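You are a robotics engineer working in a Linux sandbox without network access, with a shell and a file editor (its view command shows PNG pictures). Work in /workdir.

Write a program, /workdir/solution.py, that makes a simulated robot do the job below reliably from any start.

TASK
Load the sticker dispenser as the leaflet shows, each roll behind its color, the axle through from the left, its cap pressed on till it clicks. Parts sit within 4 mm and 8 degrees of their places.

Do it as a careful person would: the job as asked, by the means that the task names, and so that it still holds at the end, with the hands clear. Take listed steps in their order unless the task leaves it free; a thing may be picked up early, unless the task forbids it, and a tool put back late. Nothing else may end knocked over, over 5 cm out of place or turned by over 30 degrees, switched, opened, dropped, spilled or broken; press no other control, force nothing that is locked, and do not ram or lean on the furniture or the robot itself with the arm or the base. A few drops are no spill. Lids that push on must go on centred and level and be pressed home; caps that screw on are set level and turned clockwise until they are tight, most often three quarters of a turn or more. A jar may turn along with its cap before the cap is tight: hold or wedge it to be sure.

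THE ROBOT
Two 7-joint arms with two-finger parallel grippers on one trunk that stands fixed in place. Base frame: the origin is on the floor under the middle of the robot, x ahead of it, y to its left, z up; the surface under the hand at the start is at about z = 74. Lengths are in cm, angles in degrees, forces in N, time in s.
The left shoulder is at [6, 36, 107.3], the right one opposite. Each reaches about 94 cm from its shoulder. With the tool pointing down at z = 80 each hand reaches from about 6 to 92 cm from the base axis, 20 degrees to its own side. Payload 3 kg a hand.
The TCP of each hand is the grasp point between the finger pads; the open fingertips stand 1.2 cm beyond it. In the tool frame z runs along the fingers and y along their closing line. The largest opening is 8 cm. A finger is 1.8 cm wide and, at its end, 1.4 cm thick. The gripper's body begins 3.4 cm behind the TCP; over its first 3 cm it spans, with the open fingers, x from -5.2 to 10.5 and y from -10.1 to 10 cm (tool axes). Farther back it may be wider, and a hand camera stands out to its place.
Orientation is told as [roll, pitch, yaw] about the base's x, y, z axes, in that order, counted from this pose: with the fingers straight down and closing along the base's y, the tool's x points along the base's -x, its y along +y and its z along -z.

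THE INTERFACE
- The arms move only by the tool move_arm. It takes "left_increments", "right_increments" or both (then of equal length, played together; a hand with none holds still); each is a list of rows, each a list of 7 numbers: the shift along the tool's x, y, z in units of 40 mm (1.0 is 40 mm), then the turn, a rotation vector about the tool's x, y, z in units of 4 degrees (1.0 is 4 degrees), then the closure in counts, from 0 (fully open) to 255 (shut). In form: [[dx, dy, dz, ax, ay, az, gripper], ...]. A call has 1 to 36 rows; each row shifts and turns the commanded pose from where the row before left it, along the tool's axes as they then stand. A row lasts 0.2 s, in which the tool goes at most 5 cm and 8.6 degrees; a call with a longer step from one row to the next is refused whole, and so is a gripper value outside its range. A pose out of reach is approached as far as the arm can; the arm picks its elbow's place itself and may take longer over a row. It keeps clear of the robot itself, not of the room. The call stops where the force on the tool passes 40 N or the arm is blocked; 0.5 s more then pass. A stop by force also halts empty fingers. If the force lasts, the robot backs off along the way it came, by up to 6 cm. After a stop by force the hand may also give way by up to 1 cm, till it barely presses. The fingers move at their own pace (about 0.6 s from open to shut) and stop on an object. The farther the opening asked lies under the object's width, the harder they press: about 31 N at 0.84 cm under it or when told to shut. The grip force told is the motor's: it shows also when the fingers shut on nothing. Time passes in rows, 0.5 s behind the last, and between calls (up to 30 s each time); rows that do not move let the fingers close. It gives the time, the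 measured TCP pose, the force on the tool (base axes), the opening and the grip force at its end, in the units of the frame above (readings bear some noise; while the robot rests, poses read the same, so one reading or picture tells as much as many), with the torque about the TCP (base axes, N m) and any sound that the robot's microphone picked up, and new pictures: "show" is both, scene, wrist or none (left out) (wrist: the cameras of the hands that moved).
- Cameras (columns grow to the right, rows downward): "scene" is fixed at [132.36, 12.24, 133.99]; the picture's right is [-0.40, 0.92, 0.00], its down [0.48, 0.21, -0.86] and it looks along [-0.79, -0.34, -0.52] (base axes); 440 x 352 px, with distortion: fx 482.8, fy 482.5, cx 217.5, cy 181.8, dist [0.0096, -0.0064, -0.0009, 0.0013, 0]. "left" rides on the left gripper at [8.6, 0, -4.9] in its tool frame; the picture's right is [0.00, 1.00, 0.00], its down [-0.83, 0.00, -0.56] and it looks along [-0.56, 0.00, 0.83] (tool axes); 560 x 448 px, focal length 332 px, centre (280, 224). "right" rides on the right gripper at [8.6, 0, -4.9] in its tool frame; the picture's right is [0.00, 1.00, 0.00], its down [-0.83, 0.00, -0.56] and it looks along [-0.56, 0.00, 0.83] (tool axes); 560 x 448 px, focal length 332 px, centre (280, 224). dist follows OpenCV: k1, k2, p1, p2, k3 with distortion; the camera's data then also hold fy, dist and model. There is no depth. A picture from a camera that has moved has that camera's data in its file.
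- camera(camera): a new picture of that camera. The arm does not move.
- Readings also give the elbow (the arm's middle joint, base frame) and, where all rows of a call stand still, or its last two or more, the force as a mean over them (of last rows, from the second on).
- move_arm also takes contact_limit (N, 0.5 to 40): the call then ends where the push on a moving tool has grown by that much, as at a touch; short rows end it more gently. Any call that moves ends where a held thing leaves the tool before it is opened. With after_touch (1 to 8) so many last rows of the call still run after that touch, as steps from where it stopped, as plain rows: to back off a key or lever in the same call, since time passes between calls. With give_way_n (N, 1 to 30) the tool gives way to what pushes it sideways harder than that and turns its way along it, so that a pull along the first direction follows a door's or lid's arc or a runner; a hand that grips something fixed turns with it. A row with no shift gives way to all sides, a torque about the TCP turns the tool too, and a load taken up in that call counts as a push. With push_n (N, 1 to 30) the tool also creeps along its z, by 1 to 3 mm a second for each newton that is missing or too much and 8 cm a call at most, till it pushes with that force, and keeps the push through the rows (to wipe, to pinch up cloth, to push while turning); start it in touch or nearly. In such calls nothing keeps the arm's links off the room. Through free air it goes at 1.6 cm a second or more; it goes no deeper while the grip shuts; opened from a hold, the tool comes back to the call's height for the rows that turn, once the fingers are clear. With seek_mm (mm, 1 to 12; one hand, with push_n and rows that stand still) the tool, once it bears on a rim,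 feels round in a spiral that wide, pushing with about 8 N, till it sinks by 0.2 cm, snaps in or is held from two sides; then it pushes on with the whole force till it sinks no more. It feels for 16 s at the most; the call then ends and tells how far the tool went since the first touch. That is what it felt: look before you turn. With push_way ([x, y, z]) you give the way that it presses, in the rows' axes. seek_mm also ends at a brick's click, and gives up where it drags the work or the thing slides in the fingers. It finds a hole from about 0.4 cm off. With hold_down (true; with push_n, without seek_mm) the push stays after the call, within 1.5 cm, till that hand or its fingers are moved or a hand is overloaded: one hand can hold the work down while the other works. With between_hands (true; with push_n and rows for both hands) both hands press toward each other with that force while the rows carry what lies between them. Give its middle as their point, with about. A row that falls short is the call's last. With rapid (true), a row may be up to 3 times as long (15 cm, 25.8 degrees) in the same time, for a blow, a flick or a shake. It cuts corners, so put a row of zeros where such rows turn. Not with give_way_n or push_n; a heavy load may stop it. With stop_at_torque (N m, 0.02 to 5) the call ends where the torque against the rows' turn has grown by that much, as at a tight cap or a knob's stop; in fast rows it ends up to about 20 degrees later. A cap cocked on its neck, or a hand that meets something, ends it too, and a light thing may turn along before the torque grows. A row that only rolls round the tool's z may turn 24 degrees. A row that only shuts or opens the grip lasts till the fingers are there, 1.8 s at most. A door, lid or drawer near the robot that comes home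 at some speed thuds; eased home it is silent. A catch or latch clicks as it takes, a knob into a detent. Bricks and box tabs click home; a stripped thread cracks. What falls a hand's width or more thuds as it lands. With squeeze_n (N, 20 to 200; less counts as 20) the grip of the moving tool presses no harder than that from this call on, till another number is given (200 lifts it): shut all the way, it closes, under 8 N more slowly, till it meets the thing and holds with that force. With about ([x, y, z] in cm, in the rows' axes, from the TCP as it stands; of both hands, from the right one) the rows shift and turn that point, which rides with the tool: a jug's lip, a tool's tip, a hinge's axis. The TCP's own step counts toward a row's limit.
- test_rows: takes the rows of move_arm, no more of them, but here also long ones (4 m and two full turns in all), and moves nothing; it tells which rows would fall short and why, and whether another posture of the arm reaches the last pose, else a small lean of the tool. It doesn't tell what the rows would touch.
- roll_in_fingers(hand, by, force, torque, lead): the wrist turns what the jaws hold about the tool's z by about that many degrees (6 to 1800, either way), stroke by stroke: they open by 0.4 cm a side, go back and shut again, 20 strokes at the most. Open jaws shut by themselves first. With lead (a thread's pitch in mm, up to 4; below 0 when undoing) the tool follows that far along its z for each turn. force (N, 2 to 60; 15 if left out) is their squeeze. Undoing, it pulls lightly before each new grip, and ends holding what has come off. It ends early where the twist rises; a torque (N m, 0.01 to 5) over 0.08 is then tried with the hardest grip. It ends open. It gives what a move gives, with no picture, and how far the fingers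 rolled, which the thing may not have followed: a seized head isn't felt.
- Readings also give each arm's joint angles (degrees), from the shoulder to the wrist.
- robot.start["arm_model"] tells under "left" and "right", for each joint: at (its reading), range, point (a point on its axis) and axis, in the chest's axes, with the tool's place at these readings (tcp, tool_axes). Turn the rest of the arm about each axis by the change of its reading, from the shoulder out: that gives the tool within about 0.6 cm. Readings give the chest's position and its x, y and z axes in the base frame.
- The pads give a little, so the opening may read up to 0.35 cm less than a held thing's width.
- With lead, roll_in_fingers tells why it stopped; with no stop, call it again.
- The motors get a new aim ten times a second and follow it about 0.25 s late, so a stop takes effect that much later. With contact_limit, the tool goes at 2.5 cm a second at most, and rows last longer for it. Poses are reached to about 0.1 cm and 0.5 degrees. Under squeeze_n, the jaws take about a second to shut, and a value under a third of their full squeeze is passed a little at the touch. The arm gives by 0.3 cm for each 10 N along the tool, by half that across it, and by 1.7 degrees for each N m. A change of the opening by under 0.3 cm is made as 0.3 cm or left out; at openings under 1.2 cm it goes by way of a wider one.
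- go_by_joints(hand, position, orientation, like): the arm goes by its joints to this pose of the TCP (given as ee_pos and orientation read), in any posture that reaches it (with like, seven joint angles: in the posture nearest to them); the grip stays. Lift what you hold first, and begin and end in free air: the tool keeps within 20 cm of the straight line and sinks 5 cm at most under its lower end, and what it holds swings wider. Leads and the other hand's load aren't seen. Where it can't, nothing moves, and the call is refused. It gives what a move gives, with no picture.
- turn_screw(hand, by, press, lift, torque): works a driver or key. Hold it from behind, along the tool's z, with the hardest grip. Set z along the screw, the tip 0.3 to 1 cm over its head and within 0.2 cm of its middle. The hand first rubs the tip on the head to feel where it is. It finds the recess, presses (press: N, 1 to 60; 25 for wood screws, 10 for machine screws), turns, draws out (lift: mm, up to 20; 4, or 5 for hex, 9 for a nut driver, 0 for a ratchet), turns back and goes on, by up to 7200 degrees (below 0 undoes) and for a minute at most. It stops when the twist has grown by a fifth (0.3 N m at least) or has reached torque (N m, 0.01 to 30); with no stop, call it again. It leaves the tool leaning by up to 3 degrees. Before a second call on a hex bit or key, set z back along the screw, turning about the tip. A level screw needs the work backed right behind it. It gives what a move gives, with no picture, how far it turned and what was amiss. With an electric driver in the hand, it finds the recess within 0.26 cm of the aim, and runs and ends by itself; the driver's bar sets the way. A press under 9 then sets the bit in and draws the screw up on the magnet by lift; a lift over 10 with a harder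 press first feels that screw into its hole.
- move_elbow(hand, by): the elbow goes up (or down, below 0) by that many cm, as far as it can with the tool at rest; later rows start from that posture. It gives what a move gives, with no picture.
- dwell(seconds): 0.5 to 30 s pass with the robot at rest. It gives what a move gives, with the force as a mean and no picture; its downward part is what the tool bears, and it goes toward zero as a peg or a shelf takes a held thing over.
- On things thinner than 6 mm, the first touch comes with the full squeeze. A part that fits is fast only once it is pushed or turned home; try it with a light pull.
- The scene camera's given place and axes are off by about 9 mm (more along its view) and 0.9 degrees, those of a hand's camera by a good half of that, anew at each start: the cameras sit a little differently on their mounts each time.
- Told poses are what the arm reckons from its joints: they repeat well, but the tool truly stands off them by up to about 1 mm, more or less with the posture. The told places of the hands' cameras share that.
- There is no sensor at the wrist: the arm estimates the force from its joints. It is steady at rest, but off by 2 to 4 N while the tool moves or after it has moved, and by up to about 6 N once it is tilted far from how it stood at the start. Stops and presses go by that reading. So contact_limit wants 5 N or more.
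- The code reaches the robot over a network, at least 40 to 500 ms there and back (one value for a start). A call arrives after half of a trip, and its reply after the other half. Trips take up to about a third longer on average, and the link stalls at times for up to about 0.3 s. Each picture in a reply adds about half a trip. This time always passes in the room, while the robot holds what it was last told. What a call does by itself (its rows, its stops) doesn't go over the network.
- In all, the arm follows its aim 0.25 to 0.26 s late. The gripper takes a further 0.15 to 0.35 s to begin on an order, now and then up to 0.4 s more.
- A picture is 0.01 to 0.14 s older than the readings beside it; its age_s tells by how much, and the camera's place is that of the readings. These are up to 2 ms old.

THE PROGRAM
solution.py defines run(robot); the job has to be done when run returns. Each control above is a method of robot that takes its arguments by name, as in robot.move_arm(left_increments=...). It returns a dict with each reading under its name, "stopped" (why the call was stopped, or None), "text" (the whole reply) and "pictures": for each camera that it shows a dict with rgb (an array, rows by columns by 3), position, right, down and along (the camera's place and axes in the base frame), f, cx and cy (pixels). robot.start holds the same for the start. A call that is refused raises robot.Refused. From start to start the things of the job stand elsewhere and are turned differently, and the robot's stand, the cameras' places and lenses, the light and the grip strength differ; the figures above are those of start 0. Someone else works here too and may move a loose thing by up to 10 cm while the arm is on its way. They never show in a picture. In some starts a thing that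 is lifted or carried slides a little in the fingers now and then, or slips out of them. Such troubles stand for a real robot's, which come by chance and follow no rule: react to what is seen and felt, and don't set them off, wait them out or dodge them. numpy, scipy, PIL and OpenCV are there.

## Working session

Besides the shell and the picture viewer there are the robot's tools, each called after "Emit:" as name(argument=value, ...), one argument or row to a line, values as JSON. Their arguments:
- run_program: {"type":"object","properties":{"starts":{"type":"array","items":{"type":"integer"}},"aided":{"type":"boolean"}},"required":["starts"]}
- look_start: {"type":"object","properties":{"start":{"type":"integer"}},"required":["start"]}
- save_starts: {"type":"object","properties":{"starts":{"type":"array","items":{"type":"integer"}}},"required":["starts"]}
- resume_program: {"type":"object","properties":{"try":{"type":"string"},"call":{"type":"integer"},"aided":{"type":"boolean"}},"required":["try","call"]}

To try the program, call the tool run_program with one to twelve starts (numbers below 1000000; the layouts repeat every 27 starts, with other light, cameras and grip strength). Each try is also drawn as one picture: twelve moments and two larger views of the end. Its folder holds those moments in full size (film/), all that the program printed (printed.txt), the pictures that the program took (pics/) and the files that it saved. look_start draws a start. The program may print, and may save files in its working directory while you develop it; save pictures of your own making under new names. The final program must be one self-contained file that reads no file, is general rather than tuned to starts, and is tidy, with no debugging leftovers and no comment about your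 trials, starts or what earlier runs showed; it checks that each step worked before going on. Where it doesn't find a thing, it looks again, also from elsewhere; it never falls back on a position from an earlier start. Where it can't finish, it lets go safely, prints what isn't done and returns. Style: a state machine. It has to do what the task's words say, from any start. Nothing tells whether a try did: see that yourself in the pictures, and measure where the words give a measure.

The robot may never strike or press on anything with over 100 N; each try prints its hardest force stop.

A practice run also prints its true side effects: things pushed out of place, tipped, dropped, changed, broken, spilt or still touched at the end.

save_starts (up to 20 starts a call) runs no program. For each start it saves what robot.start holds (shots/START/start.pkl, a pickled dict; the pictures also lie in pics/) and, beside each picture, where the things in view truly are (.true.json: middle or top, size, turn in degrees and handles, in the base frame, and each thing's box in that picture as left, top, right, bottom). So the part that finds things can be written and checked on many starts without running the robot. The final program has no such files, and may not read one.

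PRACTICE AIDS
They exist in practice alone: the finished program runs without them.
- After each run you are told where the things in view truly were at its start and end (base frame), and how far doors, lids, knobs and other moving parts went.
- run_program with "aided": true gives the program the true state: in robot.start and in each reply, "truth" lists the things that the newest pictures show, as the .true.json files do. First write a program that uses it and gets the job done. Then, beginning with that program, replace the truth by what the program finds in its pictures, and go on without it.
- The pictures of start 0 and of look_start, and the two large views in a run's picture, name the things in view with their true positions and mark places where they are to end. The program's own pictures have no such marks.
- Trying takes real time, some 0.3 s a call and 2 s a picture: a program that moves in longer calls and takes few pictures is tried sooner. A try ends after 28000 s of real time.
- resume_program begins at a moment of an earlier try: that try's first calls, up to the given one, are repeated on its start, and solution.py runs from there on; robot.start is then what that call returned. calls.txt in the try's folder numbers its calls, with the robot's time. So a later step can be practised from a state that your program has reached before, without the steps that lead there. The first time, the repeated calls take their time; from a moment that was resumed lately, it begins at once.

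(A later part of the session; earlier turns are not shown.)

```bash
cd /workdir && wc -l src/*.py && cat mk.sh && cat src/f_hand.py
```

```text
   156 src/a_geom.py
   242 src/b_shapes.py
   299 src/c_vision.py
   385 src/d_bench.py
   371 src/e_plan.py
   114 src/f_hand.py
   448 src/g_job.py
   105 src/z_dev.py
  2120 total
cd /workdir
cat src/a_geom.py src/b_shapes.py src/c_vision.py src/d_bench.py src/e_plan.py src/f_hand.py src/g_job.py > solution.py
if [ "$1" = final ]; then sed -i '/self\.dbg/d; /self\.cost = /d' solution.py; else cat src/z_dev.py >> solution.py; fi
python -c "import ast;ast.parse(open('solution.py').read())"


TOUCH = 12


class Setback(Exception):
    """A step that did not work out."""


class OutOfReach(Setback):
    """A move that the arm could not follow to its end."""


class Hand:
    """One arm with its gripper and camera.

    pose is where the tool is read to be, aim where it was last sent, trail the way by which it came from free air.
    """

    def __init__(self, robot, side, park):
        self.robot, self.side, self.park = robot, side, park
        self.kinematics = Kinematics(robot.start, side)
        self.mount = Body(None, MOUNT, [0.5] * 6, self)
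        self.table_colour = self.load = None
        self.sounds = []
        self.note(robot.start)
        self.aim, self.opening, self.trail = self.pose, 8, []

    def note(self, reply):
        spin = Rotation.from_euler("xyz", reply[self.side + "_orientation"], degrees=True).as_rotvec()
        self.pose = twist(reply[self.side + "_ee_pos"], spin) @ FINGERS_DOWN
        self.joints = np.array(reply[self.side + "_joint angles"])
        self.gap = reply[self.side + "_finger_gap"]
        self.force = np.array(reply[self.side + "_wrist_force"])
        self.sounds += [reply["heard"]] if reply.get("heard") else []

    def look(self):
        return View(self, self.robot.camera(camera=self.side)["pictures"][self.side], self.gap)

    def rows(self, goal, count):
        poses = np.r_[[self.aim], between(self.aim, goal, count)]
        closure = round(255 * (1 - self.opening / 8))
        return [[*(where(step) / 4).tolist(), *(np.degrees(rotvec(step)) / 4).tolist(), closure]
                for step in inverse(poses[:-1]) @ poses[1:]]

    def slide(self, goal, stride=2.5, **limits):
        """Moves the tool straight to the goal."""
        distance, angle = apart(self.aim, goal)
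        move(self.robot, {self: goal}, int(np.clip(np.ceil(max(distance / stride, angle / 5)), 1, 36)), **limits)

    def feel(self, goal, stride=0.5):
        """Moves the tool slowly toward the goal till it touches something. Returns how far it is short."""
        self.slide(goal, stride, contact_limit=TOUCH)
        return apart(self.pose, goal)[0]

    def advance(self, goal, leeway=0.4):
        """Feels its way to the goal, in among the things."""
        self.trail.append(self.aim)
        if self.feel(goal) > leeway:
            raise Setback(f"the {self.side} hand met something on its way")

    def withdraw(self):
        while self.trail:
            with contextlib.suppress(OutOfReach):
                self.slide(self.trail[-1], 1.5)
            self.trail.pop()

    def settle(self, goal):
        """Takes up what the arm lags behind its aim."""
        for _ in range(3):
            distance, angle = apart(self.pose, goal)
            if distance + angle / 8 < 0.08:
                break
            self.aim = self.pose
            self.slide(goal)

    def grip(self, opening):
        """Opens or shuts the fingers. If a jolt of theirs stops the call, the order is given once more."""
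        self.opening = opening
        try:
            self.slide(self.aim)
        except Setback:
            self.slide(self.aim)

    def swing(self, goal, joints, splits=2):
        """Goes to the goal by the joints, in shorter stages if the robot finds the way too long."""
        angles = Rotation.from_matrix((goal @ FINGERS_DOWN)[:3, :3]).as_euler("xyz", degrees=True)
        try:
            reply = self.robot.go_by_joints(hand=self.side, position=where(goal).tolist(),
                                            orientation=angles.tolist(), like=joints.tolist())
        except self.robot.Refused:
            if not splits:
                raise
            halfway = (self.joints + joints) / 2
            self.swing(self.kinematics.forward(halfway)[0], halfway, splits - 1)
            return self.swing(goal, joints, splits - 1)
        self.note(self.robot.dwell(seconds=0.5))
        self.aim = self.pose if reply["stopped"] else goal
        if reply["stopped"]:
            raise Setback(reply["stopped"])


def move(robot, goals, count, **limits):
    """Moves one or both hands straight to their goals in so many rows. Any stop but a touch is a setback."""
    rows = {hand.side + "_increments": hand.rows(goal, count) for hand, goal in goals.items()}
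    reply = robot.move_arm(**rows, **limits)
    unreached = "out of reach" in reply["text"]
    for hand, goal in goals.items():
        hand.note(reply)
        hand.aim = hand.pose if reply["stopped"] or unreached or "push_n" in limits else goal
    if reply["stopped"] and "as was asked" not in reply["stopped"]:
        raise Setback(reply["stopped"])
    if unreached and not all(within(hand.pose, goal, 0.5, 3) for hand, goal in goals.items()):
        raise OutOfReach("a pose is out of reach")
```

```bash
cd /workdir && cat src/g_job.py
```

```text
# For each hand: where its camera stands, the point of the table that it looks at, and its yaw.
OUTLOOKS = {"right": [((44, -20, 117), (47, -19), 0), ((60, -17, 116), (76, -17), 0), ((58, -22, 114), (60, 2), 80)],
            "left": [((44, 6, 117), (48, 2), -10), ((58, 12, 116), (75, 6), -20), ((52, 4, 115), (58, -26), -75)]}
# Where a part is tried when it catches: two offsets across its way, and the angle by which its leading end is raised.
NUDGES = [(reach * np.cos(angle), reach * np.sin(angle), 0) for reach, first in ((0.14, 0), (0.28, 0.5))
          for angle in (np.array([0, 2, 1, 3]) + first) * np.pi / 2]
DROOPS = [(0, 0, 2), (0, 0, 4), (0, 0, -2), (0, 0.3, 1), (0, -0.3, 1), (0, 0, 6), (0, 0, -4), (0, 0, 8),
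          (0, 0.3, 3.5), (0, -0.3, 3.5)]
PATIENCE = 20
PRESS = 32

State = enum.Enum("State", "SURVEY PLAN APPROACH GRASP CARRY BACK_UP THREAD INSERT PRESS RELEASE VERIFY "
                           "RECOVER PUT_BACK DRAG SEARCH SCAN STAND_CLEAR GIVE_UP END")


class Job:
    """The state machine. Each state's method does one step, checks it, and returns the next state."""

    def __init__(self, robot):
        self.robot, self.bench = robot, Bench()
        self.hands = [Hand(robot, "right", pointing(42, -28, 130)), Hand(robot, "left", pointing(42, 30, 130))]
        self.planner = Planner(self.bench, self.hands)
        self.views, self.lost = [], {}
        self.choice = self.site = None
        self.surveyed = self.clicked = self.guessing = False
        self.setbacks = 0

    def run(self):
        state = State.SURVEY
        while state is not State.END and self.setbacks < PATIENCE + 12:
            if self.setbacks >= PATIENCE + 9:
                state = State.GIVE_UP
            elif self.setbacks >= PATIENCE and state in (State.SURVEY, State.PLAN, State.SCAN):
                state = State.STAND_CLEAR
            try:
                state = getattr(self, state.name.lower())()
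            except (Setback, self.robot.Refused) as setback:
                print(f"Setback in {state.name}: {setback}")
                self.setbacks += 1
                state = State.RECOVER
        missing = [part.name for part in self.bench.parts if not part.seated]
        print("Not in place: " + ", ".join(missing) if missing else "The dispenser is loaded.")

    # Moving about and looking.

    def travel(self, hand, goal):
        if within(hand.aim, goal, 3, 15):
            return hand.slide(goal)
        for route in self.planner.routes(hand, goal):
            with contextlib.suppress(self.robot.Refused):
                for stop in route:
                    hand.swing(*stop)
                return
        hand.feel(shift(*np.clip(where(hand.park) - where(hand.aim), -1.5, (1.5, 1.5, 5))) @ hand.aim)
        raise Setback(f"there is no free way for the {hand.side} arm")

    def over_table(self, hand, height):
        return raised(hand.aim, self.bench.level + height - where(hand.aim)[2])

    def park(self, hand):
        if apart(hand.aim, hand.park)[0] > 1:
            self.travel(hand, hand.park)

    def get_clear(self):
        """Takes both hands out from among the things."""
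        helper = self.planner.other(self.choice.hand)
        try:
            helper.withdraw()
            self.park(helper)
        finally:
            self.choice.hand.withdraw()

    def look_from(self, hand, pose):
        self.park(self.planner.other(hand))
        self.travel(hand, pose)
        if hand.opening < 8:
            hand.grip(8)
        return hand.look()

    def look_round(self):
        """Pictures of the whole bench, each time from a little elsewhere."""
        aside = turn(Z, 100 * self.setbacks)[:3, 0] * 5 * (self.setbacks > 0)
        return [self.look_from(hand, outlook(eye + aside, (*target, self.bench.level) + 2 * aside, yaw))
                for hand in self.hands for eye, target, yaw in OUTLOOKS[hand.side]]

    def tick_off(self, part):
        self.bench.seat(part)
        self.setbacks = 0

    def lose(self, thing, pose):
        self.lost[thing], thing.pose = pose, None

    def sight(self, thing, view):
        if not self.bench.track(thing, view):
            self.lose(thing, thing.pose)
            raise Setback(f"the {thing.name} is not where it should be")

    def holding(self):
        gap, width = self.choice.hand.gap, self.choice.grasp.width
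        return abs(gap - width) < min(0.5, 0.7 * width)

    def check_grip(self):
        if not self.holding():
            raise Setback(f"the {self.choice.part.name} is not in the fingers")

    def let_go(self, opening):
        part, hand = self.choice.part, self.choice.hand
        hand.grip(opening)
        hand.load, part.hand, part.pose = None, None, hand.pose @ part.pose

    def tool_poses(self):
        """The way of the tool for the part as it lies in the fingers."""
        choice = self.choice
        return choice.site @ choice.placing.way @ choice.placing.seat @ inverse(choice.part.pose)

    def lead_in(self, start, end, leeway, nudges=NUDGES):
        """Leads the part from start to end, feeling about where it catches. Tells whether it got there."""
        hand = self.choice.hand
        along, length = unit(where(end) - where(start)), apart(start, end)[0]
        across = np.array([np.cross(along, end[:3, 1]), end[:3, 1]])
        hand.trail.append(start)
        for *aside, angle in [(0, 0, 0)] + nudges:
            def nudged(pose):
                return shift(*where(pose) + aside @ across) @ turn(np.cross(along, Z), angle) @ attitude(pose)

            hand.settle(nudged(start))
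            missing = hand.feel(nudged(end))
            self.check_grip()
            if missing < leeway:
                return True
            start = shift(*-min(missing + 0.8, length) * along) @ end
            hand.slide(nudged(start), 0.5)
        return False

    # The states.

    def survey(self):
        bench = self.bench
        for hand in self.hands:
            hand.slide(raised(hand.aim, max(1, 108 - where(hand.aim)[2])))
        self.views = self.views[-6:] + self.look_round()
        for hand in self.hands:
            if not calibrate_on_fingers(hand, [view for view in self.views if view.hand is hand]):
                raise Setback(f"the {hand.side} camera does not show the fingers")
        bench.clear()
        for thing in bench.things:
            if not bench.find(thing, self.views):
                raise Setback(f"the {thing.name} is not to be seen")
            if thing is bench.frame:
                calibrate(bench, self.views, (10, 8, 6, 4, 3, 2, 2))
            elif thing is bench.plates[-1]:
                if not bench.in_rows() and self.setbacks < 2:
                    raise Setback("the plates and rolls are not to be seen in their holders")
                bench.lay_out(self.views)
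            elif thing is bench.axle:
                bench.add_cradle()
        calibrate(bench, self.views, (3, 2, 2, 1.5))
        self.views, self.surveyed, self.setbacks = [], True, 0
        return State.PLAN

    def sited(self):
        """Whether the frame stands at its site, so near that there will be room to thread the axle."""
        pose = self.bench.frame.pose
        return (self.site is not None and within(self.site, pose, 0.7, 2)
                and np.isfinite(self.planner.ease(self.bench.axle, pose[None])[0]))

    def due(self):
        """The part whose turn it is."""
        bench = self.bench
        if not bench.parts[0].seated and not self.sited():
            return bench.frame
        return next((part for part in bench.parts if not part.seated), None)

    def plan(self):
        bench, planner = self.bench, self.planner
        if self.due() is bench.frame:
            self.site, self.setbacks = planner.site(), self.setbacks + (self.site is not None)
            if self.site is None:
                return State.DRAG
        part = self.due()
        if part is None:
            return State.STAND_CLEAR
        site = self.site if part is bench.frame else bench.frame.pose
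        self.choice = planner.choose(part, part.fitting, site[None])
        if not self.choice and part is bench.plates[0]:
            bench.swap_plates()
            self.choice = planner.choose(part, part.fitting, site[None])
        if not self.choice and part is not bench.frame and not planner.sequels(part):
            self.lose(bench.frame, bench.frame.pose)
            raise Setback(f"there is no room to put the {part.name} in")
        if not self.choice:
            self.choice, self.setbacks = planner.turning(part), self.setbacks + 1
        return State.APPROACH if self.choice else State.DRAG

    def approach(self):
        choice = self.choice
        view = self.look_from(choice.hand, self.planner.lookout(choice.hand, raised(choice.pick, HOVER)))
        self.sight(choice.part, view)
        if self.bench.is_mistaken(choice.part, [view]):
            self.lose(choice.part, choice.part.pose)
            raise Setback(f"the {choice.part.name} does not lie as it should")
        return State.GRASP

    def grasp(self):
        choice = self.choice
        part, hand, grasp, pick = choice.part, choice.hand, choice.grasp, choice.pick
        threaded = choice.placing.backing and part.is_at(self.bench.way_in(part))
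        self.travel(hand, raised(pick, HOVER))
        hand.grip(grasp.opening)
        hand.trail = [raised(pick, LIFT)]
        low = where(pick)[2] - fingertips(np.degrees(np.arccos(-pick[2, 2] * 0.9999))) < self.bench.level + 0.18
        hand.advance(raised(pick, 0.5 * low))
        hand.settle(raised(pick, 0.5 * low))
        if low:
            hand.feel(raised(pick, -1), 0.15)
        choice.origin, hand.load, part.hand, part.pose = pick @ inverse(grasp.pose), part, hand, inverse(grasp.pose)
        hand.grip(0)
        self.check_grip()
        if threaded:
            hand.trail = list(self.tool_poses()[:-1])
        hand.withdraw()
        self.check_grip()
        return State.CARRY

    def carry(self):
        choice, bench = self.choice, self.bench
        if self.assembling():
            self.travel(choice.hand, self.planner.lookout(choice.hand, self.tool_poses()[0]))
            self.check_grip()
            view = choice.hand.look()
            bench.regauge(choice.part, view)
            self.sight(bench.frame, view)
            choice.site = bench.frame.pose
        self.travel(choice.hand, self.tool_poses()[0])
        self.check_grip()
        return State.BACK_UP if choice.placing.backing else State.INSERT

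    def assembling(self):
        return self.choice.placing is self.choice.part.fitting and self.choice.part is not self.bench.frame

    def back_up(self):
        hand, backing = self.choice.hand, self.choice.placing.backing
        helper = self.planner.other(hand)
        above, behind, against = self.choice.site @ backing.ways[self.choice.backing]
        self.planner.tried[id(backing), self.choice.backing] += 1
        hand.slide(self.tool_poses()[-3])
        helper.grip(backing.opening)
        self.travel(helper, above)
        helper.advance(behind)
        helper.advance(against, 0.5)
        return State.THREAD if self.choice.part is self.bench.axle else State.INSERT

    def thread(self):
        """Leads the axle through and home. If it catches at the far wall, it is let go a moment to fall in line."""
        hand, onward = self.choice.hand, self.choice.site[:3, 0]
        *_, start, end = self.tool_poses()
        hand.advance(start)
        if not self.lead_in(start, end, 2.5, DROOPS):
            raise Setback("the axle does not go in")
        missing = apart(hand.pose, end)[0]
        if missing > 0.3:
            start = shift(*-missing * onward) @ end
            hand.grip(self.choice.placing.play)
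            hand.settle(start)
            hand.grip(0)
            if not self.lead_in(shift(*-0.6 * onward) @ start, end, 0.3, DROOPS):
                raise Setback("the axle does not go through")
        hand.feel(shift(*1.5 * onward) @ hand.aim, 0.15)
        return State.RELEASE

    def insert(self):
        part, hand, bench = self.choice.part, self.choice.hand, self.bench
        *_, start, end = self.tool_poses()
        pressed = self.choice.placing is bench.cap.fitting
        if pressed:
            end = shift(*0.2 * self.choice.site[:3, 0]) @ end
        hand.advance(start)
        hand.sounds.clear()
        if not self.lead_in(start, end, 0.3 if self.assembling() else 0.9):
            raise Setback(f"the {part.name} does not go in")
        if self.choice.placing is bench.bar.fitting:
            before = part.pose
            bench.regauge(part, hand.look())
            if not within(before, part.pose, 0.5, 4):
                raise Setback("the guide bar has caught on its pins")
        return State.PRESS if pressed else State.RELEASE

    def press(self):
        """Squeezes the cap onto the axle between the two hands, harder and harder till it clicks."""
        hand, onward = self.choice.hand, self.choice.site[:3, 0]
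        helper = self.planner.other(hand)

        def close_in(by, helper_by):
            goals = {hand: shift(*-by * onward) @ hand.aim, helper: shift(*helper_by * onward) @ helper.aim}
            move(self.robot, goals, 1)

        for _ in range(20):
            close_in(0.12, 0.12)
            if hand.sounds or max(np.linalg.norm([hand.force, helper.force], axis=1)) > PRESS:
                break
        close_in(-0.2, -0.5)
        self.check_grip()
        self.clicked = bool(hand.sounds)
        if not self.clicked:
            raise Setback("the cap does not click")
        return State.RELEASE

    def release(self):
        hand = self.choice.hand
        self.let_go(self.choice.placing.play)
        self.choice.part.pose = self.choice.site @ self.choice.placing.seat
        hand.trail = [raised(hand.aim, HOVER)]
        self.get_clear()
        return State.VERIFY

    def verify(self):
        part, hand, bench = self.choice.part, self.choice.hand, self.bench
        if not any(self.choice.placing is placing for placing in (part.fitting, *part.turnings)):
            self.lose(part, part.pose)
            return State.SEARCH
        view = self.look_from(hand, self.planner.lookout(hand, hand.aim))
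        if not self.assembling():
            self.sight(part, view)
            return State.PLAN
        self.sight(bench.frame, view)
        if not bench.sits(part, view):
            raise Setback(f"the {part.name} is not to be seen in its place")
        self.tick_off(part)
        return State.PLAN

    def recover(self):
        """Gets the hands out into free air, and decides how to go on."""
        if not self.choice:
            for hand in self.hands:
                hand.withdraw()
            return State.SEARCH if self.surveyed else State.SURVEY
        part, hand = self.choice.part, self.choice.hand
        hand.grip(hand.opening)
        if hand.load and not self.holding():
            if hand.gap > 0.2 and apart(hand.pose @ part.pose, self.choice.origin)[0] > 1:
                hand.feel(self.over_table(hand, 2))
            self.let_go(self.choice.grasp.opening if hand.gap > 0.2 else 0)
            self.lose(part, part.pose)
            hand.trail = [raised(hand.aim, max(1, self.bench.level + 16 - where(hand.aim)[2]))]
        elif not hand.load and part.pose is not None:
            self.lose(part, part.pose)
        self.get_clear()
        if not hand.load:
            return State.SEARCH
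        self.choice.tries += 1
        return State.PUT_BACK if self.lost or self.choice.tries > 1 else State.CARRY

    def put_back(self):
        choice, hand = self.choice, self.choice.hand
        end = choice.origin @ inverse(choice.part.pose)
        self.travel(hand, raised(end, LIFT))
        if not self.lead_in(raised(end, LIFT), end, 0.9):
            hand.feel(end)
        self.let_go(choice.grasp.opening)
        self.lose(choice.part, choice.part.pose)
        hand.withdraw()
        return State.SEARCH

    def drag(self):
        """Draws along a part that cannot be taken: the frame by a wall, others under the fingertips."""
        part, self.choice = self.due(), None
        dragging = self.planner.dragging(part)
        if not dragging:
            self.lose(part, part.pose)
            raise Setback(f"there is no way to take the {part.name}")
        hand, start, *onward = dragging
        self.park(self.planner.other(hand))
        self.travel(hand, raised(start, HOVER))
        self.lose(part, part.pose)
        self.setbacks += 1
        if part is self.bench.frame:
            hand.grip(2.5)
            hand.advance(start)
            try:
                hand.grip(0)
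                for pose in onward:
                    hand.slide(pose, 0.3)
            finally:
                hand.grip(2.5)
        else:
            hand.grip(0)
            hand.trail = [hand.aim]
            hand.feel(raised(start, -1.5), 0.25)
            for pose in onward:
                goal = raised(pose, where(hand.aim)[2] - where(pose)[2])
                hand.slide(goal, 0.3, push_n=8, push_way=(-pose[2, :3]).tolist())
        hand.trail = [raised(hand.aim, HOVER)]
        hand.withdraw()
        return State.SEARCH

    def search(self):
        """Looks from several sides at the place where a lost part is thought to be."""
        if not self.lost:
            return State.PLAN
        bench, part = self.bench, min(self.lost, key=self.bench.in_order.index)
        spot = where(self.lost[part])
        views = [self.look_from(hand, pose) for hand, pose in self.planner.vantages(spot)]
        if len(views) < 3:
            views += self.look_round()
        mark = bench.locate(part, views, self.lost[part], bench.ground(0.6, spot, 16))
        expected, self.guessing = part.is_at([self.lost[part]]) and not self.guessing, False
        if mark < (SURE if expected else BEYOND_DOUBT):
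            part.pose = None
            return State.SCAN
        del self.lost[part]
        finished = part is not bench.frame and (self.clicked or part is not bench.cap)
        if np.linalg.norm((where(part.pose) - spot)[:2]) > 11:
            self.lose(part, part.pose)
            self.setbacks += 1
        elif finished and part.is_at(bench.way_in(part)[-1:]):
            self.tick_off(part)
        return State.SEARCH

    def scan(self):
        """Looks over the whole bench for where to search next."""
        part = min(self.lost, key=self.bench.in_order.index)
        self.setbacks, self.guessing = self.setbacks + 2, True
        self.bench.locate(part, self.look_round(), self.lost[part], self.bench.ground(0.6))
        self.lose(part, part.pose)
        return State.SEARCH

    def stand_clear(self):
        for hand in self.hands:
            hand.withdraw()
            self.park(hand)
        return State.END

    def give_up(self):
        """The last resort: what is still held is set down under the hand."""
        for hand in self.hands:
            if hand.load:
                with contextlib.suppress(Setback):
                    hand.feel(self.over_table(hand, 1.3))
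                self.let_go(self.choice.grasp.opening)
                hand.trail = [self.over_table(hand, 16)]
            hand.withdraw()
        return State.END


def run(robot):
    Job(robot).run()
```

```bash
cd /workdir && sed -n 225,300p runs/044_start531/log.txt | cut -c1-330; ls runs/044_start531
```

```text
  193 go l 358.3 [39.7, 13.59, 87.35] F [-0.9, -1.1, -0.5] g 3.02 [25, -1, 4, 157, 90, 33, 40]  
  195 mo l 364.2 [39.76, 13.47, 78.52] F [-0.1, -1.2, 1.6] g 3.02   
  196 mo l 365.6 [39.89, 11.98, 78.53] F [0.8, 0.5, 0.8] g 3.02   
THREAD
  197 mo r 369.2 [42.58, -18.17, 78.43] F [0.6, -0.6, 0.5] g 2.1   
  198 mo r 370.2 [42.48, -18.28, 78.4] F [0.9, 0.1, 0.5] g 2.1   
  199 mo r 371.2 [42.59, -18.19, 78.37] F [-0.1, -1.3, 0.2] g 2.1   
  200 mo r 372.3 [42.47, -18.2, 78.45] F [1.0, -1.1, 0.0] g 2.1   
  201 mo r 379.3 [41.08, -2.73, 78.45] F [0.4, -2.3, -0.8] g 2.1   
  202 mo r 381.0 [41.12, -2.67, 78.43] F [0.6, -1.2, 0.5] g 2.1  row 5 (right hand): TOUCH, as far along as the tool got 
RELEASE
  203 mo r 382.4 [41.12, -2.68, 78.42] F [0.6, -1.4, 1.2] g 3.4   
  204 mo l 383.4 [39.77, 13.44, 78.57] F [1.7, -0.9, 1.4] g 3.02   
  205 mo l 385.7 [39.71, 13.5, 87.46] F [2.2, -1.5, 0.3] g 3.02   
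  206 go l 389.5 [42.01, 30.02, 129.98] F [3.5, 1.2, 0.9] g 3.02 [10, -32, 0, 116, 0, 96, 10]  
  208 mo r 392.9 [41.07, -2.75, 87.48] F [-0.2, -1.0, 0.6] g 3.4   
VERIFY
  209 mo r 393.9 [41.12, -2.69, 87.47] F [0.2, -1.2, 0.5] g 3.4   
  210 mo r 395.4 [41.12, -2.69, 87.47] F [0.2, -1.3, 0.5] g 8.0   
TRACK 33 veri frame  0.51 moved [ 0.2   0.02 -0.  ] [ 0.   0.  -0.4] err [ 0.09  0.02 -0.01] yaw -0.4 tilt 0.0/0 
TRACK 34 veri axle  0.47 moved [ 0.04  0.03 -0.03] [ 0.  -0.  -0.4] err [-0.01 -0.    0.06] yaw -0.3 tilt 0.0/90 
TRACK 35 veri axle  0.47 moved [ 0.02 -0.   -0.02] [-0. -0. -0.] err [ 0.01 -0.    0.04] yaw -0.3 tilt 0.1/90 
PLAN
PLANNED cap right turn[0] 0 [50.92  2.31 75.7 ] -> [ 69. -12.  74.] 90 1s
APPROACH
  212 go r 399.6 [50.97, 2.38, 84.71] F [1.4, -1.4, -0.4] g 8.0 [36, 30, 0, 110, 26, 52, -132]  
TRACK 36 appr cap  0.40 moved [-0.    0.02 -0.06] [-16.1   0.    0. ] err [-0.    0.03  0.03] yaw -4.7 tilt 90.0/0 
GRASP
  215 go r 402.7 [50.91, 2.31, 84.78] F [0.7, -2.3, -0.4] g 8.0 [35, 28, 1, 115, 31, 45, -121]  
  217 mo r 405.4 [50.88, 2.35, 84.77] F [0.3, -2.0, -0.5] g 4.0   
  218 mo r 409.8 [51.07, 2.34, 76.01] F [1.9, -2.5, 5.4] g 4.0   
  219 mo r 410.8 [51.06, 2.33, 76.0] F [3.4, -2.4, 11.9] g 3.98   
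  220 mo r 411.8 [51.07, 2.3, 76.03] F [5.7, -3.9, 17.8] g 3.98   
  221 mo r 412.8 [51.05, 2.34, 76.02] F [8.8, -4.5, 23.3] g 3.95   
  222 mo r 414.1 [50.69, 2.23, 75.51] F [-2.6, -3.7, 2.2] g 2.38  row 1 (right hand): the force on the tool passed its limit at 74 N (the readings are from  
  223 mo r 415.5 [50.78, 2.3, 75.51] F [-0.4, -1.9, 1.7] g 2.15   
  224 mo r 417.7 [50.9, 2.43, 84.64] F [2.2, -2.4, -0.5] g 2.15   
  225 mo r 419.0 [50.92, 2.34, 87.67] F [0.5, -2.3, -0.7] g 2.15   
CARRY
  226 go r 422.4 [69.01, -11.83, 82.32] F [-1.1, -0.8, 2.2] g 2.15 [31, 56, 0, 72, -37, 81, -44]  
INSERT
  228 mo r 424.7 [69.0, -11.82, 82.33] F [-1.0, -1.0, 2.1] g 2.15   
  229 mo r 428.1 [68.98, -11.83, 75.9] F [-0.2, -0.4, 3.0] g 2.15   
RELEASE
  230 mo r 429.8 [68.96, -11.85, 75.86] F [0.0, -0.7, 2.5] g 3.05   
  231 mo r 431.8 [69.0, -11.87, 84.84] F [-0.3, -1.0, 1.2] g 3.05   
VERIFY
  232 mo r 432.8 [69.01, -11.86, 84.89] F [-0.1, -0.9, 0.9] g 3.05   
  233 mo r 434.4 [69.0, -11.86, 84.89] F [-0.2, -0.8, 0.8] g 8.0   
TRACK 37 veri cap  0.51 moved [ 0.26 -0.24 -0.  ] [ 0.   0.  -5.7] err [-0.05  0.05 -0.  ] yaw -7.7 tilt -0.0/87 
PLAN
PLANNED cap left  0 [ 69.3  -11.2   75.65] -> [41.87  4.79 73.99] 95 0s
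APPROACH
  235 go r 438.5 [42.02, -27.94, 130.01] F [1.2, -0.8, 0.5] g 8.0 [13, -31, 0, 115, 0, 96, 13]  
  237 go l 444.0 [69.37, -11.21, 84.72] F [0.2, 0.2, 1.9] g 3.02 [33, 57, 2, 66, 15, 51, -70]  
  239 mo l 447.1 [69.36, -11.21, 84.7] F [0.1, 0.3, 1.7] g 8.0   
TRACK 38 appr cap  0.35 moved [-0.16  0.14 -0.  ] [-0.   0.   0.2] err [-0.21  0.19 -0.  ] yaw -7.6 tilt -0.0/87 
GRASP
  241 mo l 448.7 [69.2, -11.36, 84.71] F [-0.6, -0.6, 2.9] g 8.0   
  242 mo l 450.6 [69.13, -11.29, 84.71] F [-0.7, -1.0, 1.6] g 3.83   
  243 mo l 455.0 [69.16, -11.33, 75.72] F [0.1, 0.1, 0.7] g 3.83   
  244 mo l 456.1 [69.13, -11.34, 75.64] F [-0.3, 0.4, 1.5] g 3.83   
  245 mo l 457.1 [69.15, -11.33, 75.66] F [0.3, 0.7, 1.4] g 3.83   
  246 mo l 458.5 [69.16, -11.32, 75.65] F [0.1, 0.8, 1.2] g 2.08   
  247 mo l 460.5 [69.14, -11.29, 84.7] F [0.1, -1.1, -1.2] g 2.08   
  248 mo l 461.7 [69.08, -11.26, 87.7] F [1.2, -0.8, 0.0] g 2.08   
CARRY
  249 go l 465.3 [39.65, 14.83, 85.97] F [0.2, -1.0, 0.7] g 2.08 [32, 0, 3, 159, 46, 16, -94]  
HELD 39 carr cap 0.00 err [-0.3   0.14 -0.09] yaw -9.2 tilt -0.0/86
TRACK 40 carr frame  0.43 moved [-0.25  0.15 -0.  ] [0. 0. 0.] err [-0.16  0.17 -0.01] yaw -0.3 tilt 0.0/0 
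  252 mo l 468.2 [39.54, 14.5, 85.98] F [1.2, 0.8, 1.0] g 2.08   
BACK_UP
  253 mo l 469.2 [39.55, 14.5, 85.99] F [1.3, 0.8, 1.2] g 2.08   
  254 mo r 471.0 [42.02, -27.98, 130.01] F [1.2, -1.0, 0.2] g 0.0   
  255 go r 473.9 [41.24, -6.3, 87.38] F [2.3, -0.4, -0.8] g 0.0 [34, 6, 1, 147, 84, 34, 44]  
  257 mo r 479.8 [41.29, -6.29, 78.42] F [2.0, 0.1, -1.1] g 0.0   
calls.txt
film
film.png
log.txt
p10.png
p107.png
p110.png
p119.png
p13.png
p130.png
p133.png
p142.png
p150.png
p155.png
p169.png
p177.png
p18.png
p180.png
p189.png
p21.png
p211.png
p214.png
p234.png
p24.png
p240.png
p251.png
p278.png
p281.png
p29.png
p290.png
p296.png
p301.png
p47.png
p50.png
p59.png
p68.png
p7.png
p71.png
p74.png
p79.png
p82.png
p96.png
pics
printed.txt
rec.pkl
solution.py
```

```bash
cd /workdir && for f in runs/0[34]*/log.txt; do awk -v f=$f '/^[A-Z_]+$/{s=$1} /passed its limit at/{match($0,/limit at [0-9]+/); print f, s, $1, substr($0,RSTART,RLENGTH)}' $f; done | sed 's/runs\///; s/\/log.txt//' | grep -v Setback | sort -k6 -n -r | head -40; ls runs/0[34]*/log.txt | wc -l
```

```text
044_start531 GRASP 222 limit at 74
030_start173 DRAG 158 limit at 44
030_start173 DRAG ## limit at 44
037_start414 RELEASE 43 limit at 41
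037_start414 RELEASE ## limit at 41
040_start443 DRAG 32 limit at 40
040_start443 DRAG ## limit at 40
040_start427 GRASP 210 limit at 40
040_start427 GRASP ## limit at 40
037_start435 DRAG 387 limit at 40
037_start435 DRAG ## limit at 40
037_start427 DRAG 422 limit at 40
037_start427 DRAG ## limit at 40
034_start417 GRASP 113 limit at 40
034_start417 GRASP ## limit at 40
030_start173 GRASP 187 limit at 40
030_start173 GRASP ## limit at 40
99
```

View /workdir/runs/044_start531/p211.png

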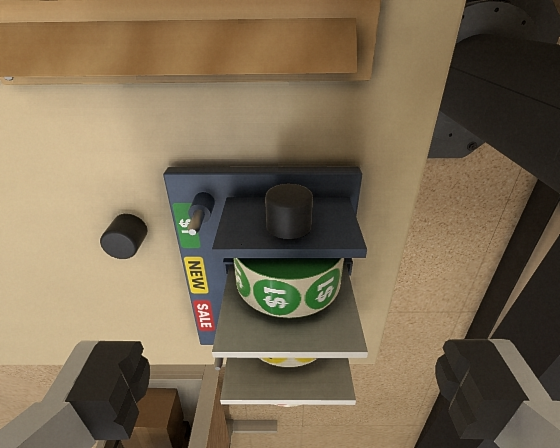

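```bash
cd /workdir && cat src/e_plan.py
```

```text
HOVER, LIFT = 9, 12
SHOULDER_UP = (0, 16, 0, 0, 0, 0, 0)
EASY = np.array([(-140, -75, -140, 48, -140, 18, -185), (140, 75, 140, 155, 140, 150, 95)])
# The dispenser's half sizes, the finer steps by which its site is sought, and how far off it may come to stand.
FOOT = (7.5, 5.5)
NEARBY = (shift(*grid(steps(1, 0.5), steps(1, 0.5)).T)[:, None] @ turn(Z, steps(5, 5))).reshape(-1, 4, 4)
SLOP = (shift(*grid(span(0.5), span(0.5)).T)[:, None] @ turn(Z, span(1.2))).reshape(-1, 4, 4)


@dataclasses.dataclass
class Choice:
    """A part's trip. hold is the tool's pose in the part's axes, origin the part's pose as it was taken."""

    part: Part
    placing: Placing
    site: np.ndarray
    hand: object
    grasp: Grasp
    hold: np.ndarray
    backing: int
    origin: np.ndarray = None
    tries: int = 0

    @property
    def pick(self):
        return self.part.pose @ self.hold


def gripper_balls(opening):
    """Balls (x, y, z, radius) in the tool's axes that enclose the gripper with some room to spare."""
    def across(*offsets):
        return np.outer((-1, 1), opening / 2 + np.array(offsets)).ravel()
    return np.vstack([grid(span(0.85), across(0.05, 1.32), [1.1], [0.15]), grid([0], across(0.7), [0.2], [0.9]),
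                      grid([0], across(1.5), [-2.3], [1.3]), grid(span(1.4), steps(9.6, 2.4), [-3.9], [1.1]),
                      grid([0], steps(8, 4), [-8.5], [3.2]), grid([0], [0], (-14, -20, -26), [5.8]),
                      [(-3.6, 0, -6.3, 2.9), (5, 0, -7, 2.8), (9.2, 0, -6.6, 3.4)]])


def arm_balls(hand, joints, opening):
    """The middles and radii of balls that enclose a gripper, its load and its forearm."""
    tool, points, axes = hand.kinematics.forward(joints)
    balls = gripper_balls(opening)
    if hand.load:
        balls = np.r_[balls, np.insert(carry(hand.load.pose, hand.load.shape.outline[::6]), 3, 0.8, 1)]
    forearm = np.linspace(points[..., 3, :], points[..., 5, :], 6, axis=-2)
    housing = forearm[..., 3:, :] + 8.5 * hand.kinematics.mirror * axes[..., 5:6, :]
    return (np.concatenate([carry(tool, balls[:, :3]), forearm, housing], -2),
            np.r_[balls[:, 3], 8.5, 8.5, 8.5, 6.5, 5, 7, 5.5, 4.2, 5.6])


def arm_solids(hand):
    """Stubby rods that roughly fill an arm as it stands."""
    middles, radii = arm_balls(hand, hand.joints, hand.gap)
    return Solids(shift(*middles.T), np.outer(radii, (0.7, 0.85, 0.85)), radii > 0)[radii > 2.5]


def clearance(obstacles, middles, radii):
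    return (obstacles.distance(middles) - radii).min(-1)


def tightness(room):
    """The cost of having so little room."""
    return np.where(room > 0, np.maximum(0, 1 - room / 1.5) ** 2, np.inf)


def strain(hand, joints):
    """The cost of a posture: it grows toward the joints' limits."""
    cost = ((np.maximum(0, np.maximum(EASY[0] - joints, joints - EASY[1])) / 10) ** 2).sum(-1)
    allowed = ((joints > hand.kinematics.low + 4) & (joints < hand.kinematics.high - 4)).all(-1)
    return np.where(allowed, cost, np.inf)


def from_above(tools):
    return (tools[..., 2, 2] < -0.3) & (abs(tools[..., 2, 1]) < 0.4)


def outlook(eye, target, yaw):
    """The tool pose that sets the camera at the eye, looking at the target."""
    x, y, z = turn(Z, -yaw)[:3, :3] @ np.subtract(target, eye)
    camera = shift(*eye) @ turn(Z, yaw) @ turn(X, np.degrees(np.arctan2(y, -z)))
    camera = camera @ turn(Y, -np.degrees(np.arctan2(x, np.hypot(y, z)))) @ FINGERS_DOWN @ turn(Z, 90)
    return camera @ inverse(MOUNT)


class Planner:
    """Chooses where the dispenser stands, which hand takes a part and how, and the ways through the air."""

    def __init__(self, bench, hands):
        self.bench, self.hands, self.tried = bench, hands, collections.Counter()
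        self.drag_goals = []

    def other(self, hand):
        return self.hands[hand is self.hands[0]]

    def staleness(self, *means):
        """The cost of trying yet again what has been tried more than once."""
        return 2 * max(0, self.tried[means] - 1)

    def parked(self, hand):
        return block(span(12), span(11), (-4, 50)).at(shift(*where(hand.park)))

    def rate(self, hand, poses, opening, obstacles):
        """The cost of a hand's passing through rows of poses (the last but two axes), and its balls there."""
        joints = hand.kinematics.solve(poses)
        costs = strain(hand, joints).max(-1)
        middles, radii = arm_balls(hand, np.nan_to_num(joints), opening)
        able = np.isfinite(costs)
        costs[able] += tightness(clearance(obstacles, middles[able], radii).min(-1))
        return costs, middles, radii

    def backings(self, hand, backing, sites, obstacles, middles, radii):
        """The cost and the number of the best way to back the work at each site, beside the other hand's balls."""
        poses, solve = sites[:, None, None] @ backing.ways, hand.kinematics.solve
        costs, own, own_radii = self.rate(hand, poses, backing.opening, obstacles)
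        able = np.nonzero(np.isfinite(costs))
        own, others = own[able], middles[able[0]][:, -3::2, None, radii > 2.5]

        def room(balls):
            gaps = np.linalg.norm(balls[:, None, own_radii > 2.5, None] - others, axis=-1) - radii[radii > 2.5]
            return (gaps.min(-1) - own_radii[own_radii > 2.5]).min((1, 2))

        coming = arm_balls(hand, 0.75 * solve(poses[able][:, 0]) + 0.25 * solve(hand.park), backing.opening)[0]
        costs[able] += tightness(np.minimum(room(own[:, 0]), room(own[:, -1]))) + np.clip(-1 - room(coming), 0, 4)
        costs += [self.staleness(id(backing), k) for k in range(len(backing.ways))]
        return costs.min(1), costs.argmin(1)

    def puttings(self, hand, placing, grasp, sites, obstacles):
        """The cost of a placing at each site, and the number of the way by which the other hand backs it."""
        helper, poses = self.other(hand), sites[:, None] @ placing.way @ placing.seat @ grasp.pose
        costs, middles, radii = self.rate(hand, poses, placing.play, obstacles + self.parked(helper))
        backings, able = np.zeros(len(sites), int), np.isfinite(costs)
        if placing.backing:
            more, backings[able] = self.backings(helper, placing.backing, sites[able], obstacles, middles[able], radii)
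            costs[able] += more
        return costs + grasp.cost, backings

    def takings(self, hand, part, grasp, obstacles):
        """The poses from above that give a grasp of a part, each with its cost and the arm's balls."""
        picks = part.pose @ part.likeness[:, None] @ grasp.offsets @ grasp.pose
        offsets, picks = np.nonzero(from_above(picks))[1], picks[from_above(picks)]
        costs, middles, radii = self.rate(hand, raised(picks[:, None], [0, LIFT / 4, LIFT]), grasp.opening,
                                          obstacles + self.parked(self.other(hand)))
        costs += 10 * abs(picks[:, 2, 1]) + (offsets > 0)
        return [(picks[k], costs[k], middles[k, 0], radii) for k in np.flatnonzero(np.isfinite(costs))]

    def choose(self, part, placing, sites, extra=0):
        """The best way to take a part to one of the sites, which may have extra costs; None if there is none."""
        bench, options = self.bench, [(np.inf, None)]
        beside = bench.obstacles(part, bench.frame) if placing is part.fitting else bench.obstacles(part)
        for hand, grasp in itertools.product(self.hands, placing.grasps):
            takings = self.takings(hand, part, grasp, bench.obstacles(part))
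            if takings:
                costs, backings = self.puttings(hand, placing, grasp, sites, beside)
                costs += extra + self.staleness(hand, id(grasp))
                k = costs.argmin()
                options += [(costs[k] + cost + np.sum(np.divide(apart(hand.pose, pick), (100, 300))),
                             Choice(part, placing, sites[k], hand, grasp, inverse(part.pose) @ pick, backings[k]))
                            for pick, cost, _, _ in takings]
        choice = min(options, key=FIRST)[1]
        if choice:
            self.tried[choice.hand, id(choice.grasp)] += 1
        return choice

    def ease(self, part, sites):
        """The least cost of fitting a part, in its turn, for the dispenser at each of the sites.

        A part that cannot be taken as it lies counts as one that will be laid down anew.
        """
        bench, never = self.bench, np.full(len(sites), np.inf)
        built = bench.in_order[:bench.in_order.index(part)]
        dispenser = sum((other.shape.solids.at(other.fitting.seat) for other in built), Solids())
        obstacles = bench.obstacles(part, *built)

        def taking(hand, grasp):
            return np.min([never] + [cost + tightness(clearance(dispenser, carry(inverse(sites), middles), radii))
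                                     for _, cost, middles, radii in self.takings(hand, part, grasp, obstacles)], 0)

        turns = itertools.product(self.hands, part.turnings[0].grasps if part is bench.cap else ())
        turned, least = np.min([never] + [taking(hand, grasp) for hand, grasp in turns], 0), never
        means = list(itertools.product(self.hands, part.fitting.grasps))
        takings = np.minimum(turned, [taking(hand, grasp) for hand, grasp in means])
        if np.isinf(takings).all() and part is not bench.frame:
            takings[:] = 10
        for (hand, grasp), costs in zip(means, takings):
            able = np.isfinite(costs)
            costs[able] += self.puttings(hand, part.fitting, grasp, sites[able], obstacles)[0]
            least = np.minimum(least, costs)
        return least

    def ground_costs(self, part, halves, sites):
        """The costs of sites for free ground of the given half sizes. The front edge is shunned."""
        bench = self.bench
        ground = carry(sites, grid(*(np.linspace(*span(half), 5) for half in halves), [0.5]))
        room = (bench.solids(part) + bench.margins).distance(ground).min(-1)
        return tightness((room - 1.2) / 2) + 3 * np.exp(-bench.margins[:1].distance(ground).min(-1) / 4)

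    def free_sites(self, part, halves, step, yaws):
        """Poses on the table with free ground of the given half sizes, and their costs."""
        bench = self.bench
        spots = grid(np.arange(36, 80, step), steps(32, step), [bench.level])
        spots = spots[(bench.solids(part) + bench.margins).distance(spots) > min(halves)]
        sites = (shift(*spots.T)[:, None] @ turn(Z, np.arange(0, 360, yaws))).reshape(-1, 4, 4)
        costs = self.ground_costs(part, halves, sites)
        return sites[np.isfinite(costs)], costs[np.isfinite(costs)]

    def shortlist(self, sites, count):
        """So many of the sites for the dispenser as suit the hardest steps best."""
        bench, frame = self.bench, self.bench.frame
        costs = self.ground_costs(frame, FOOT, sites)
        for part, kept in ((bench.axle, 400), (bench.cap, 150), (frame, count)):
            costs = costs + self.ease(part, sites)
            best = np.argsort(costs)[:kept]
            sites, costs = sites[best], costs[best]
        return sites

    def site(self):
        """The place for the dispenser where all parts are easiest to put in; where it stands if that will do."""
        bench, frame = self.bench, self.bench.frame
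        sites = self.shortlist(self.free_sites(frame, FOOT, 2, 15)[0], 30)
        sites = np.r_[sites, self.shortlist((sites[:8, None] @ NEARBY).reshape(-1, 4, 4), 30)]
        costs = self.ground_costs(frame, FOOT, sites) + self.ease(frame, sites)
        if within(frame.pose, bench.on_table(where(frame.pose), heading(frame.pose)), 0.3, 2):
            sites, costs = np.r_[[frame.pose], sites], np.r_[-3, costs]
        for part in bench.parts:
            more = self.ease(part, (sites[:, None] @ SLOP).reshape(-1, 4, 4))
            costs += np.minimum(more * (2 if part.fitting.backing else 1), 200).reshape(-1, len(SLOP)).mean(1)
        self.cost = costs.min()
        return sites[costs.argmin()] if costs.min() < 200 else None

    def laying_down(self, part, placing, sequels):
        """The best way to lay a part down on free ground, where one of the sequels (hand, grasp, cost) can take it."""
        obstacles = self.bench.obstacles(part)
        if not any(self.takings(hand, part, grasp, obstacles) for hand in self.hands for grasp in placing.grasps):
            return None
        sites, costs = self.free_sites(part, carry(placing.seat, part.shape.points).max(0)[:2] + (1.5, 2.4), 3, 30)
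        costs += np.linalg.norm(where(sites) - where(part.pose), axis=1) / 30
        costs += 6 * np.exp(-(self.bench.solids(part) + self.bench.bounds).distance(where(sites) + 6 * Z) / 5)
        near = np.argsort(costs)[:900]
        sites, costs, then = sites[near], costs[near], np.full(len(near), 50.0)
        for hand, grasp, cost in sequels:
            picks = placing.seat @ part.likeness @ grasp.pose
            picks = picks[from_above(picks) & (abs(picks[:, 2, 1]) < 0.14)]
            for pick in picks[::1 + len(picks) // 6]:
                then = np.minimum(then, cost + self.rate(hand, raised((sites @ pick)[:, None], [0, LIFT]),
                                                         grasp.opening + 1.5, obstacles)[0])
        return self.choose(part, placing, sites, costs + then)

    def as_it_lies(self, part):
        """A placing that takes a part by its easiest hold and sets it down in the same attitude, or None."""
        obstacles = self.bench.obstacles(part)
        takings = [(cost + grasp.cost, pick, grasp) for hand in self.hands for grasp in part.holds
                   for pick, cost, _, _ in self.takings(hand, part, grasp, obstacles)]
        if not takings:
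            return None
        _, pick, grasp = min(takings, key=FIRST)
        seat, balls = attitude(pick @ inverse(grasp.pose)), gripper_balls(grasp.opening)
        lowest = min(carry(seat, part.shape.points)[:, 2].min(),
                     (carry(seat @ grasp.pose, balls[:, :3])[:, 2] - balls[:, 3]).min())
        return laying([grasp], raised(seat, -lowest), grasp.opening)

    def sequels(self, part):
        """The hands and grasps, with their costs, by which a part can be put into the dispenser where it stands."""
        site, obstacles = self.bench.frame.pose, self.bench.obstacles(part, self.bench.frame)
        return [(hand, grasp, cost) for hand, grasp in itertools.product(self.hands, part.fitting.grasps)
                for cost in self.puttings(hand, part.fitting, grasp, site[None], obstacles)[0] if np.isfinite(cost)]

    def turning(self, part):
        """The best way to lay down a part that cannot be fitted from where and how it lies."""
        sequels = self.sequels(part)
        for placing in part.turnings:
            choice = self.laying_down(part, placing, sequels)
            if choice:
                return choice
            sequels += [(hand, grasp, 10) for hand in self.hands for grasp in placing.grasps]
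        placing = self.as_it_lies(part)
        return placing and self.laying_down(part, placing, sequels)

    def ways_out(self, part):
        """The best few rows of moves over the table, with their costs, that get a part to where it can be taken."""
        bench, middle, outline = self.bench, where(part.pose), carry(part.pose, part.shape.outline)
        bearings, lengths, spins = grid(np.arange(0, 360, 20), (2, 5, 9), steps(80, 40)).T[..., None]
        shares = np.linspace(0, 1, 7)
        moves = shift(*middle) @ turn(Z, bearings) @ shift(lengths * shares) @ turn(Z, spins * shares - bearings)
        moves, taken = moves @ shift(*-middle), bench.solids(part) + bench.margins
        bumps = np.sqrt((taken.distance(carry(moves, outline)) < 0.2).mean(-1)).sum(-1)
        ends = carry(moves[:, -1], outline * [1, 1, 0] + (bench.level + 0.3) * Z)
        reach = np.min([np.linalg.norm(ends.mean(1) - hand.kinematics.shoulder, axis=1) for hand in self.hands], 0)
        costs = 30 * bumps + 3 * np.exp(-taken.distance(ends).min(-1) / 2) + np.maximum(0, reach - 82) / 2
        for goal in self.drag_goals:
            costs += 8 * np.exp(-np.linalg.norm(where(moves[:, -1] @ part.pose) - goal, axis=1) / 5)
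        costs, then = costs + abs(spins[:, 0]) / (80 if part is bench.frame else 20), 35 - lengths[:, 0]
        for hand, grasp in itertools.product(self.hands, part.holds or part.fitting.grasps):
            picks = part.pose @ part.likeness @ grasp.pose
            picks = moves[:, -1:] @ picks[from_above(picks)][:4]
            takings = self.rate(hand, picks[:, :, None], grasp.opening + 1, bench.obstacles(part))[0]
            then = np.minimum(then, takings.min(1, initial=np.inf))
        return [(moves[k, ::2], (costs + then)[k]) for k in np.argsort(costs + then)[:8]]

    def dragging(self, part):
        """A hand and the poses through which it can drag a part: in, if it is nearly in, else out. Or None."""
        bench, middle, outline = self.bench, where(part.pose), carry(part.pose, part.shape.outline)
        ways, options = [], [(np.inf, middle, None)]
        if part is bench.frame:
            starts = part.pose @ BY_WALL
        else:
            spots = np.r_[[middle], middle + 0.6 * (outline - middle)[::len(outline) // 12]]
            turns = grid(np.arange(0, 360, 30), (0, -28, 28)).T
            starts = (shift(*spots.T)[:, None] @ pointing(0, 0, 0.5, *turns) @ shift(0, 0, -1.2)).reshape(-1, 4, 4)
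            if part.is_at(bench.way_in(part)) and not self.staleness(part):
                ways = [(way(0 * Z, 1.6 * (where(bench.way_in(part)[-1]) - middle) * [1, 1, 0]), 0)]
                self.tried[part,] += 1
        for hand, (moves, cost) in itertools.product(self.hands, ways or self.ways_out(part)):
            poses = np.r_[way(HOVER * Z), moves] @ starts[:, None]
            costs = self.rate(hand, poses, 0, bench.obstacles(part) + self.parked(self.other(hand)))[0]
            costs += np.linalg.norm(where(starts) - middle, axis=1) / 2 + 60 * (1 + starts[:, 2, 2]) + 2 * cost
            costs += 10 * np.maximum(0, (starts[:, :3, 2] * unit(where(poses[:, -1]) - where(starts))).sum(1))
            options.append((costs.min(), where(moves[-1] @ part.pose), (hand, *poses[costs.argmin(), 1:])))
        _, goal, best = min(options, key=FIRST)
        self.drag_goals.append(goal)
        return best

    def vantages(self, point):
        """A few hands and poses that give pictures of the table round a point from different sides."""
        target = np.array([*point[:2], self.bench.level])
        slants, yaws = grid((0, 1, 2), np.arange(0, 360, 22.5)).T
        poses = np.array([outlook(target + turn(Z, yaw)[:3, :3] @ (-15 - 7 * slant, 0, 29 - 2 * slant), target, yaw)
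                          for slant, yaw in zip(slants, yaws)])
        costs = np.array([self.rate(hand, poses[:, None], 8, self.bench.obstacles() + self.parked(self.other(hand)))[0]
                          for hand in self.hands]) + 4 * slants
        chosen = []
        while len(chosen) < 4 and np.isfinite(costs.min()):
            side, k = np.unravel_index(costs.argmin(), costs.shape)
            chosen.append((side, k))
            costs += 20 * tightness((abs((yaws - yaws[k] + 180) % 360 - 180) - 30) / 40)
        return [(self.hands[side], poses[k]) for side, k in sorted(chosen)]

    def lookout(self, hand, tool):
        """The tool's pose, set more upright if it leans so far that its camera would miss what lies under it."""
        if -0.45 < tool[2, 0] < 0.75:
            return tool
        rises, tilts, yaws = grid((0, 5), (0, 25 * np.sign(tool[2, 0])), (0, -30, 30, 180)).T
        poses = raised(pointing(*where(tool), heading(tool @ turn(Z, 90)) - 90 + yaws, tilts), rises)
        costs = self.rate(hand, poses[:, None], 8, self.bench.obstacles())[0] + abs(yaws) / 90 + rises / 5
        return poses[costs.argmin()] if np.isfinite(costs.min()) else tool

    def routes(self, hand, goal):
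        """Yields lists of (pose, joints) by which a hand can swing to the goal through free air, the shortest first."""
        things, forward = self.bench.obstacles(), hand.kinematics.forward
        everything = things + arm_solids(self.other(hand))
        postures = np.array([hand.joints, np.nan_to_num(hand.kinematics.solve(goal))])
        halfway = shift(*(where(hand.pose) + where(goal)) / 2) @ attitude(forward(postures.mean(0))[0])
        firsts, lasts = ([[], [raised(pose, 10)], [raised(pose, 22)], [forward(joints - SHOULDER_UP)[0]]]
                         for pose, joints in zip((hand.pose, goal), postures))
        lists = [[*first, *middle, *last, goal] for first in firsts for last in lasts
                 for middle in ([], [raised(halfway, 5)], [raised(halfway, 18)], [hand.park])]
        demands = (1.5, everything), (0.2, everything), (0.2, things)
        for (berth, obstacles), poses in itertools.product(demands, sorted(lists, key=len)):
            stops = hand.kinematics.solve(np.array(poses))
            if not np.isfinite(strain(hand, stops)).all():
                continue
            path = np.linspace(np.r_[[hand.joints], stops[:-1]], stops, 24)
            tips = where(forward(path)[0])
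            astray = np.linalg.norm(tips - np.linspace(tips[0], tips[-1], 24), axis=-1).max()
            sunk = (np.minimum(tips[0, :, 2], tips[-1, :, 2]) - tips[..., 2]).max()
            middles, radii = arm_balls(hand, path, hand.gap)
            room = obstacles.distance(middles) - radii
            at_ends = np.minimum(room[0, 0], np.maximum(room[-1, -1], -radii / 4))
            if astray < 18 and sunk < 4 and (room > np.minimum(at_ends - 0.2, berth)).all():
                yield list(zip(poses, stops))
```

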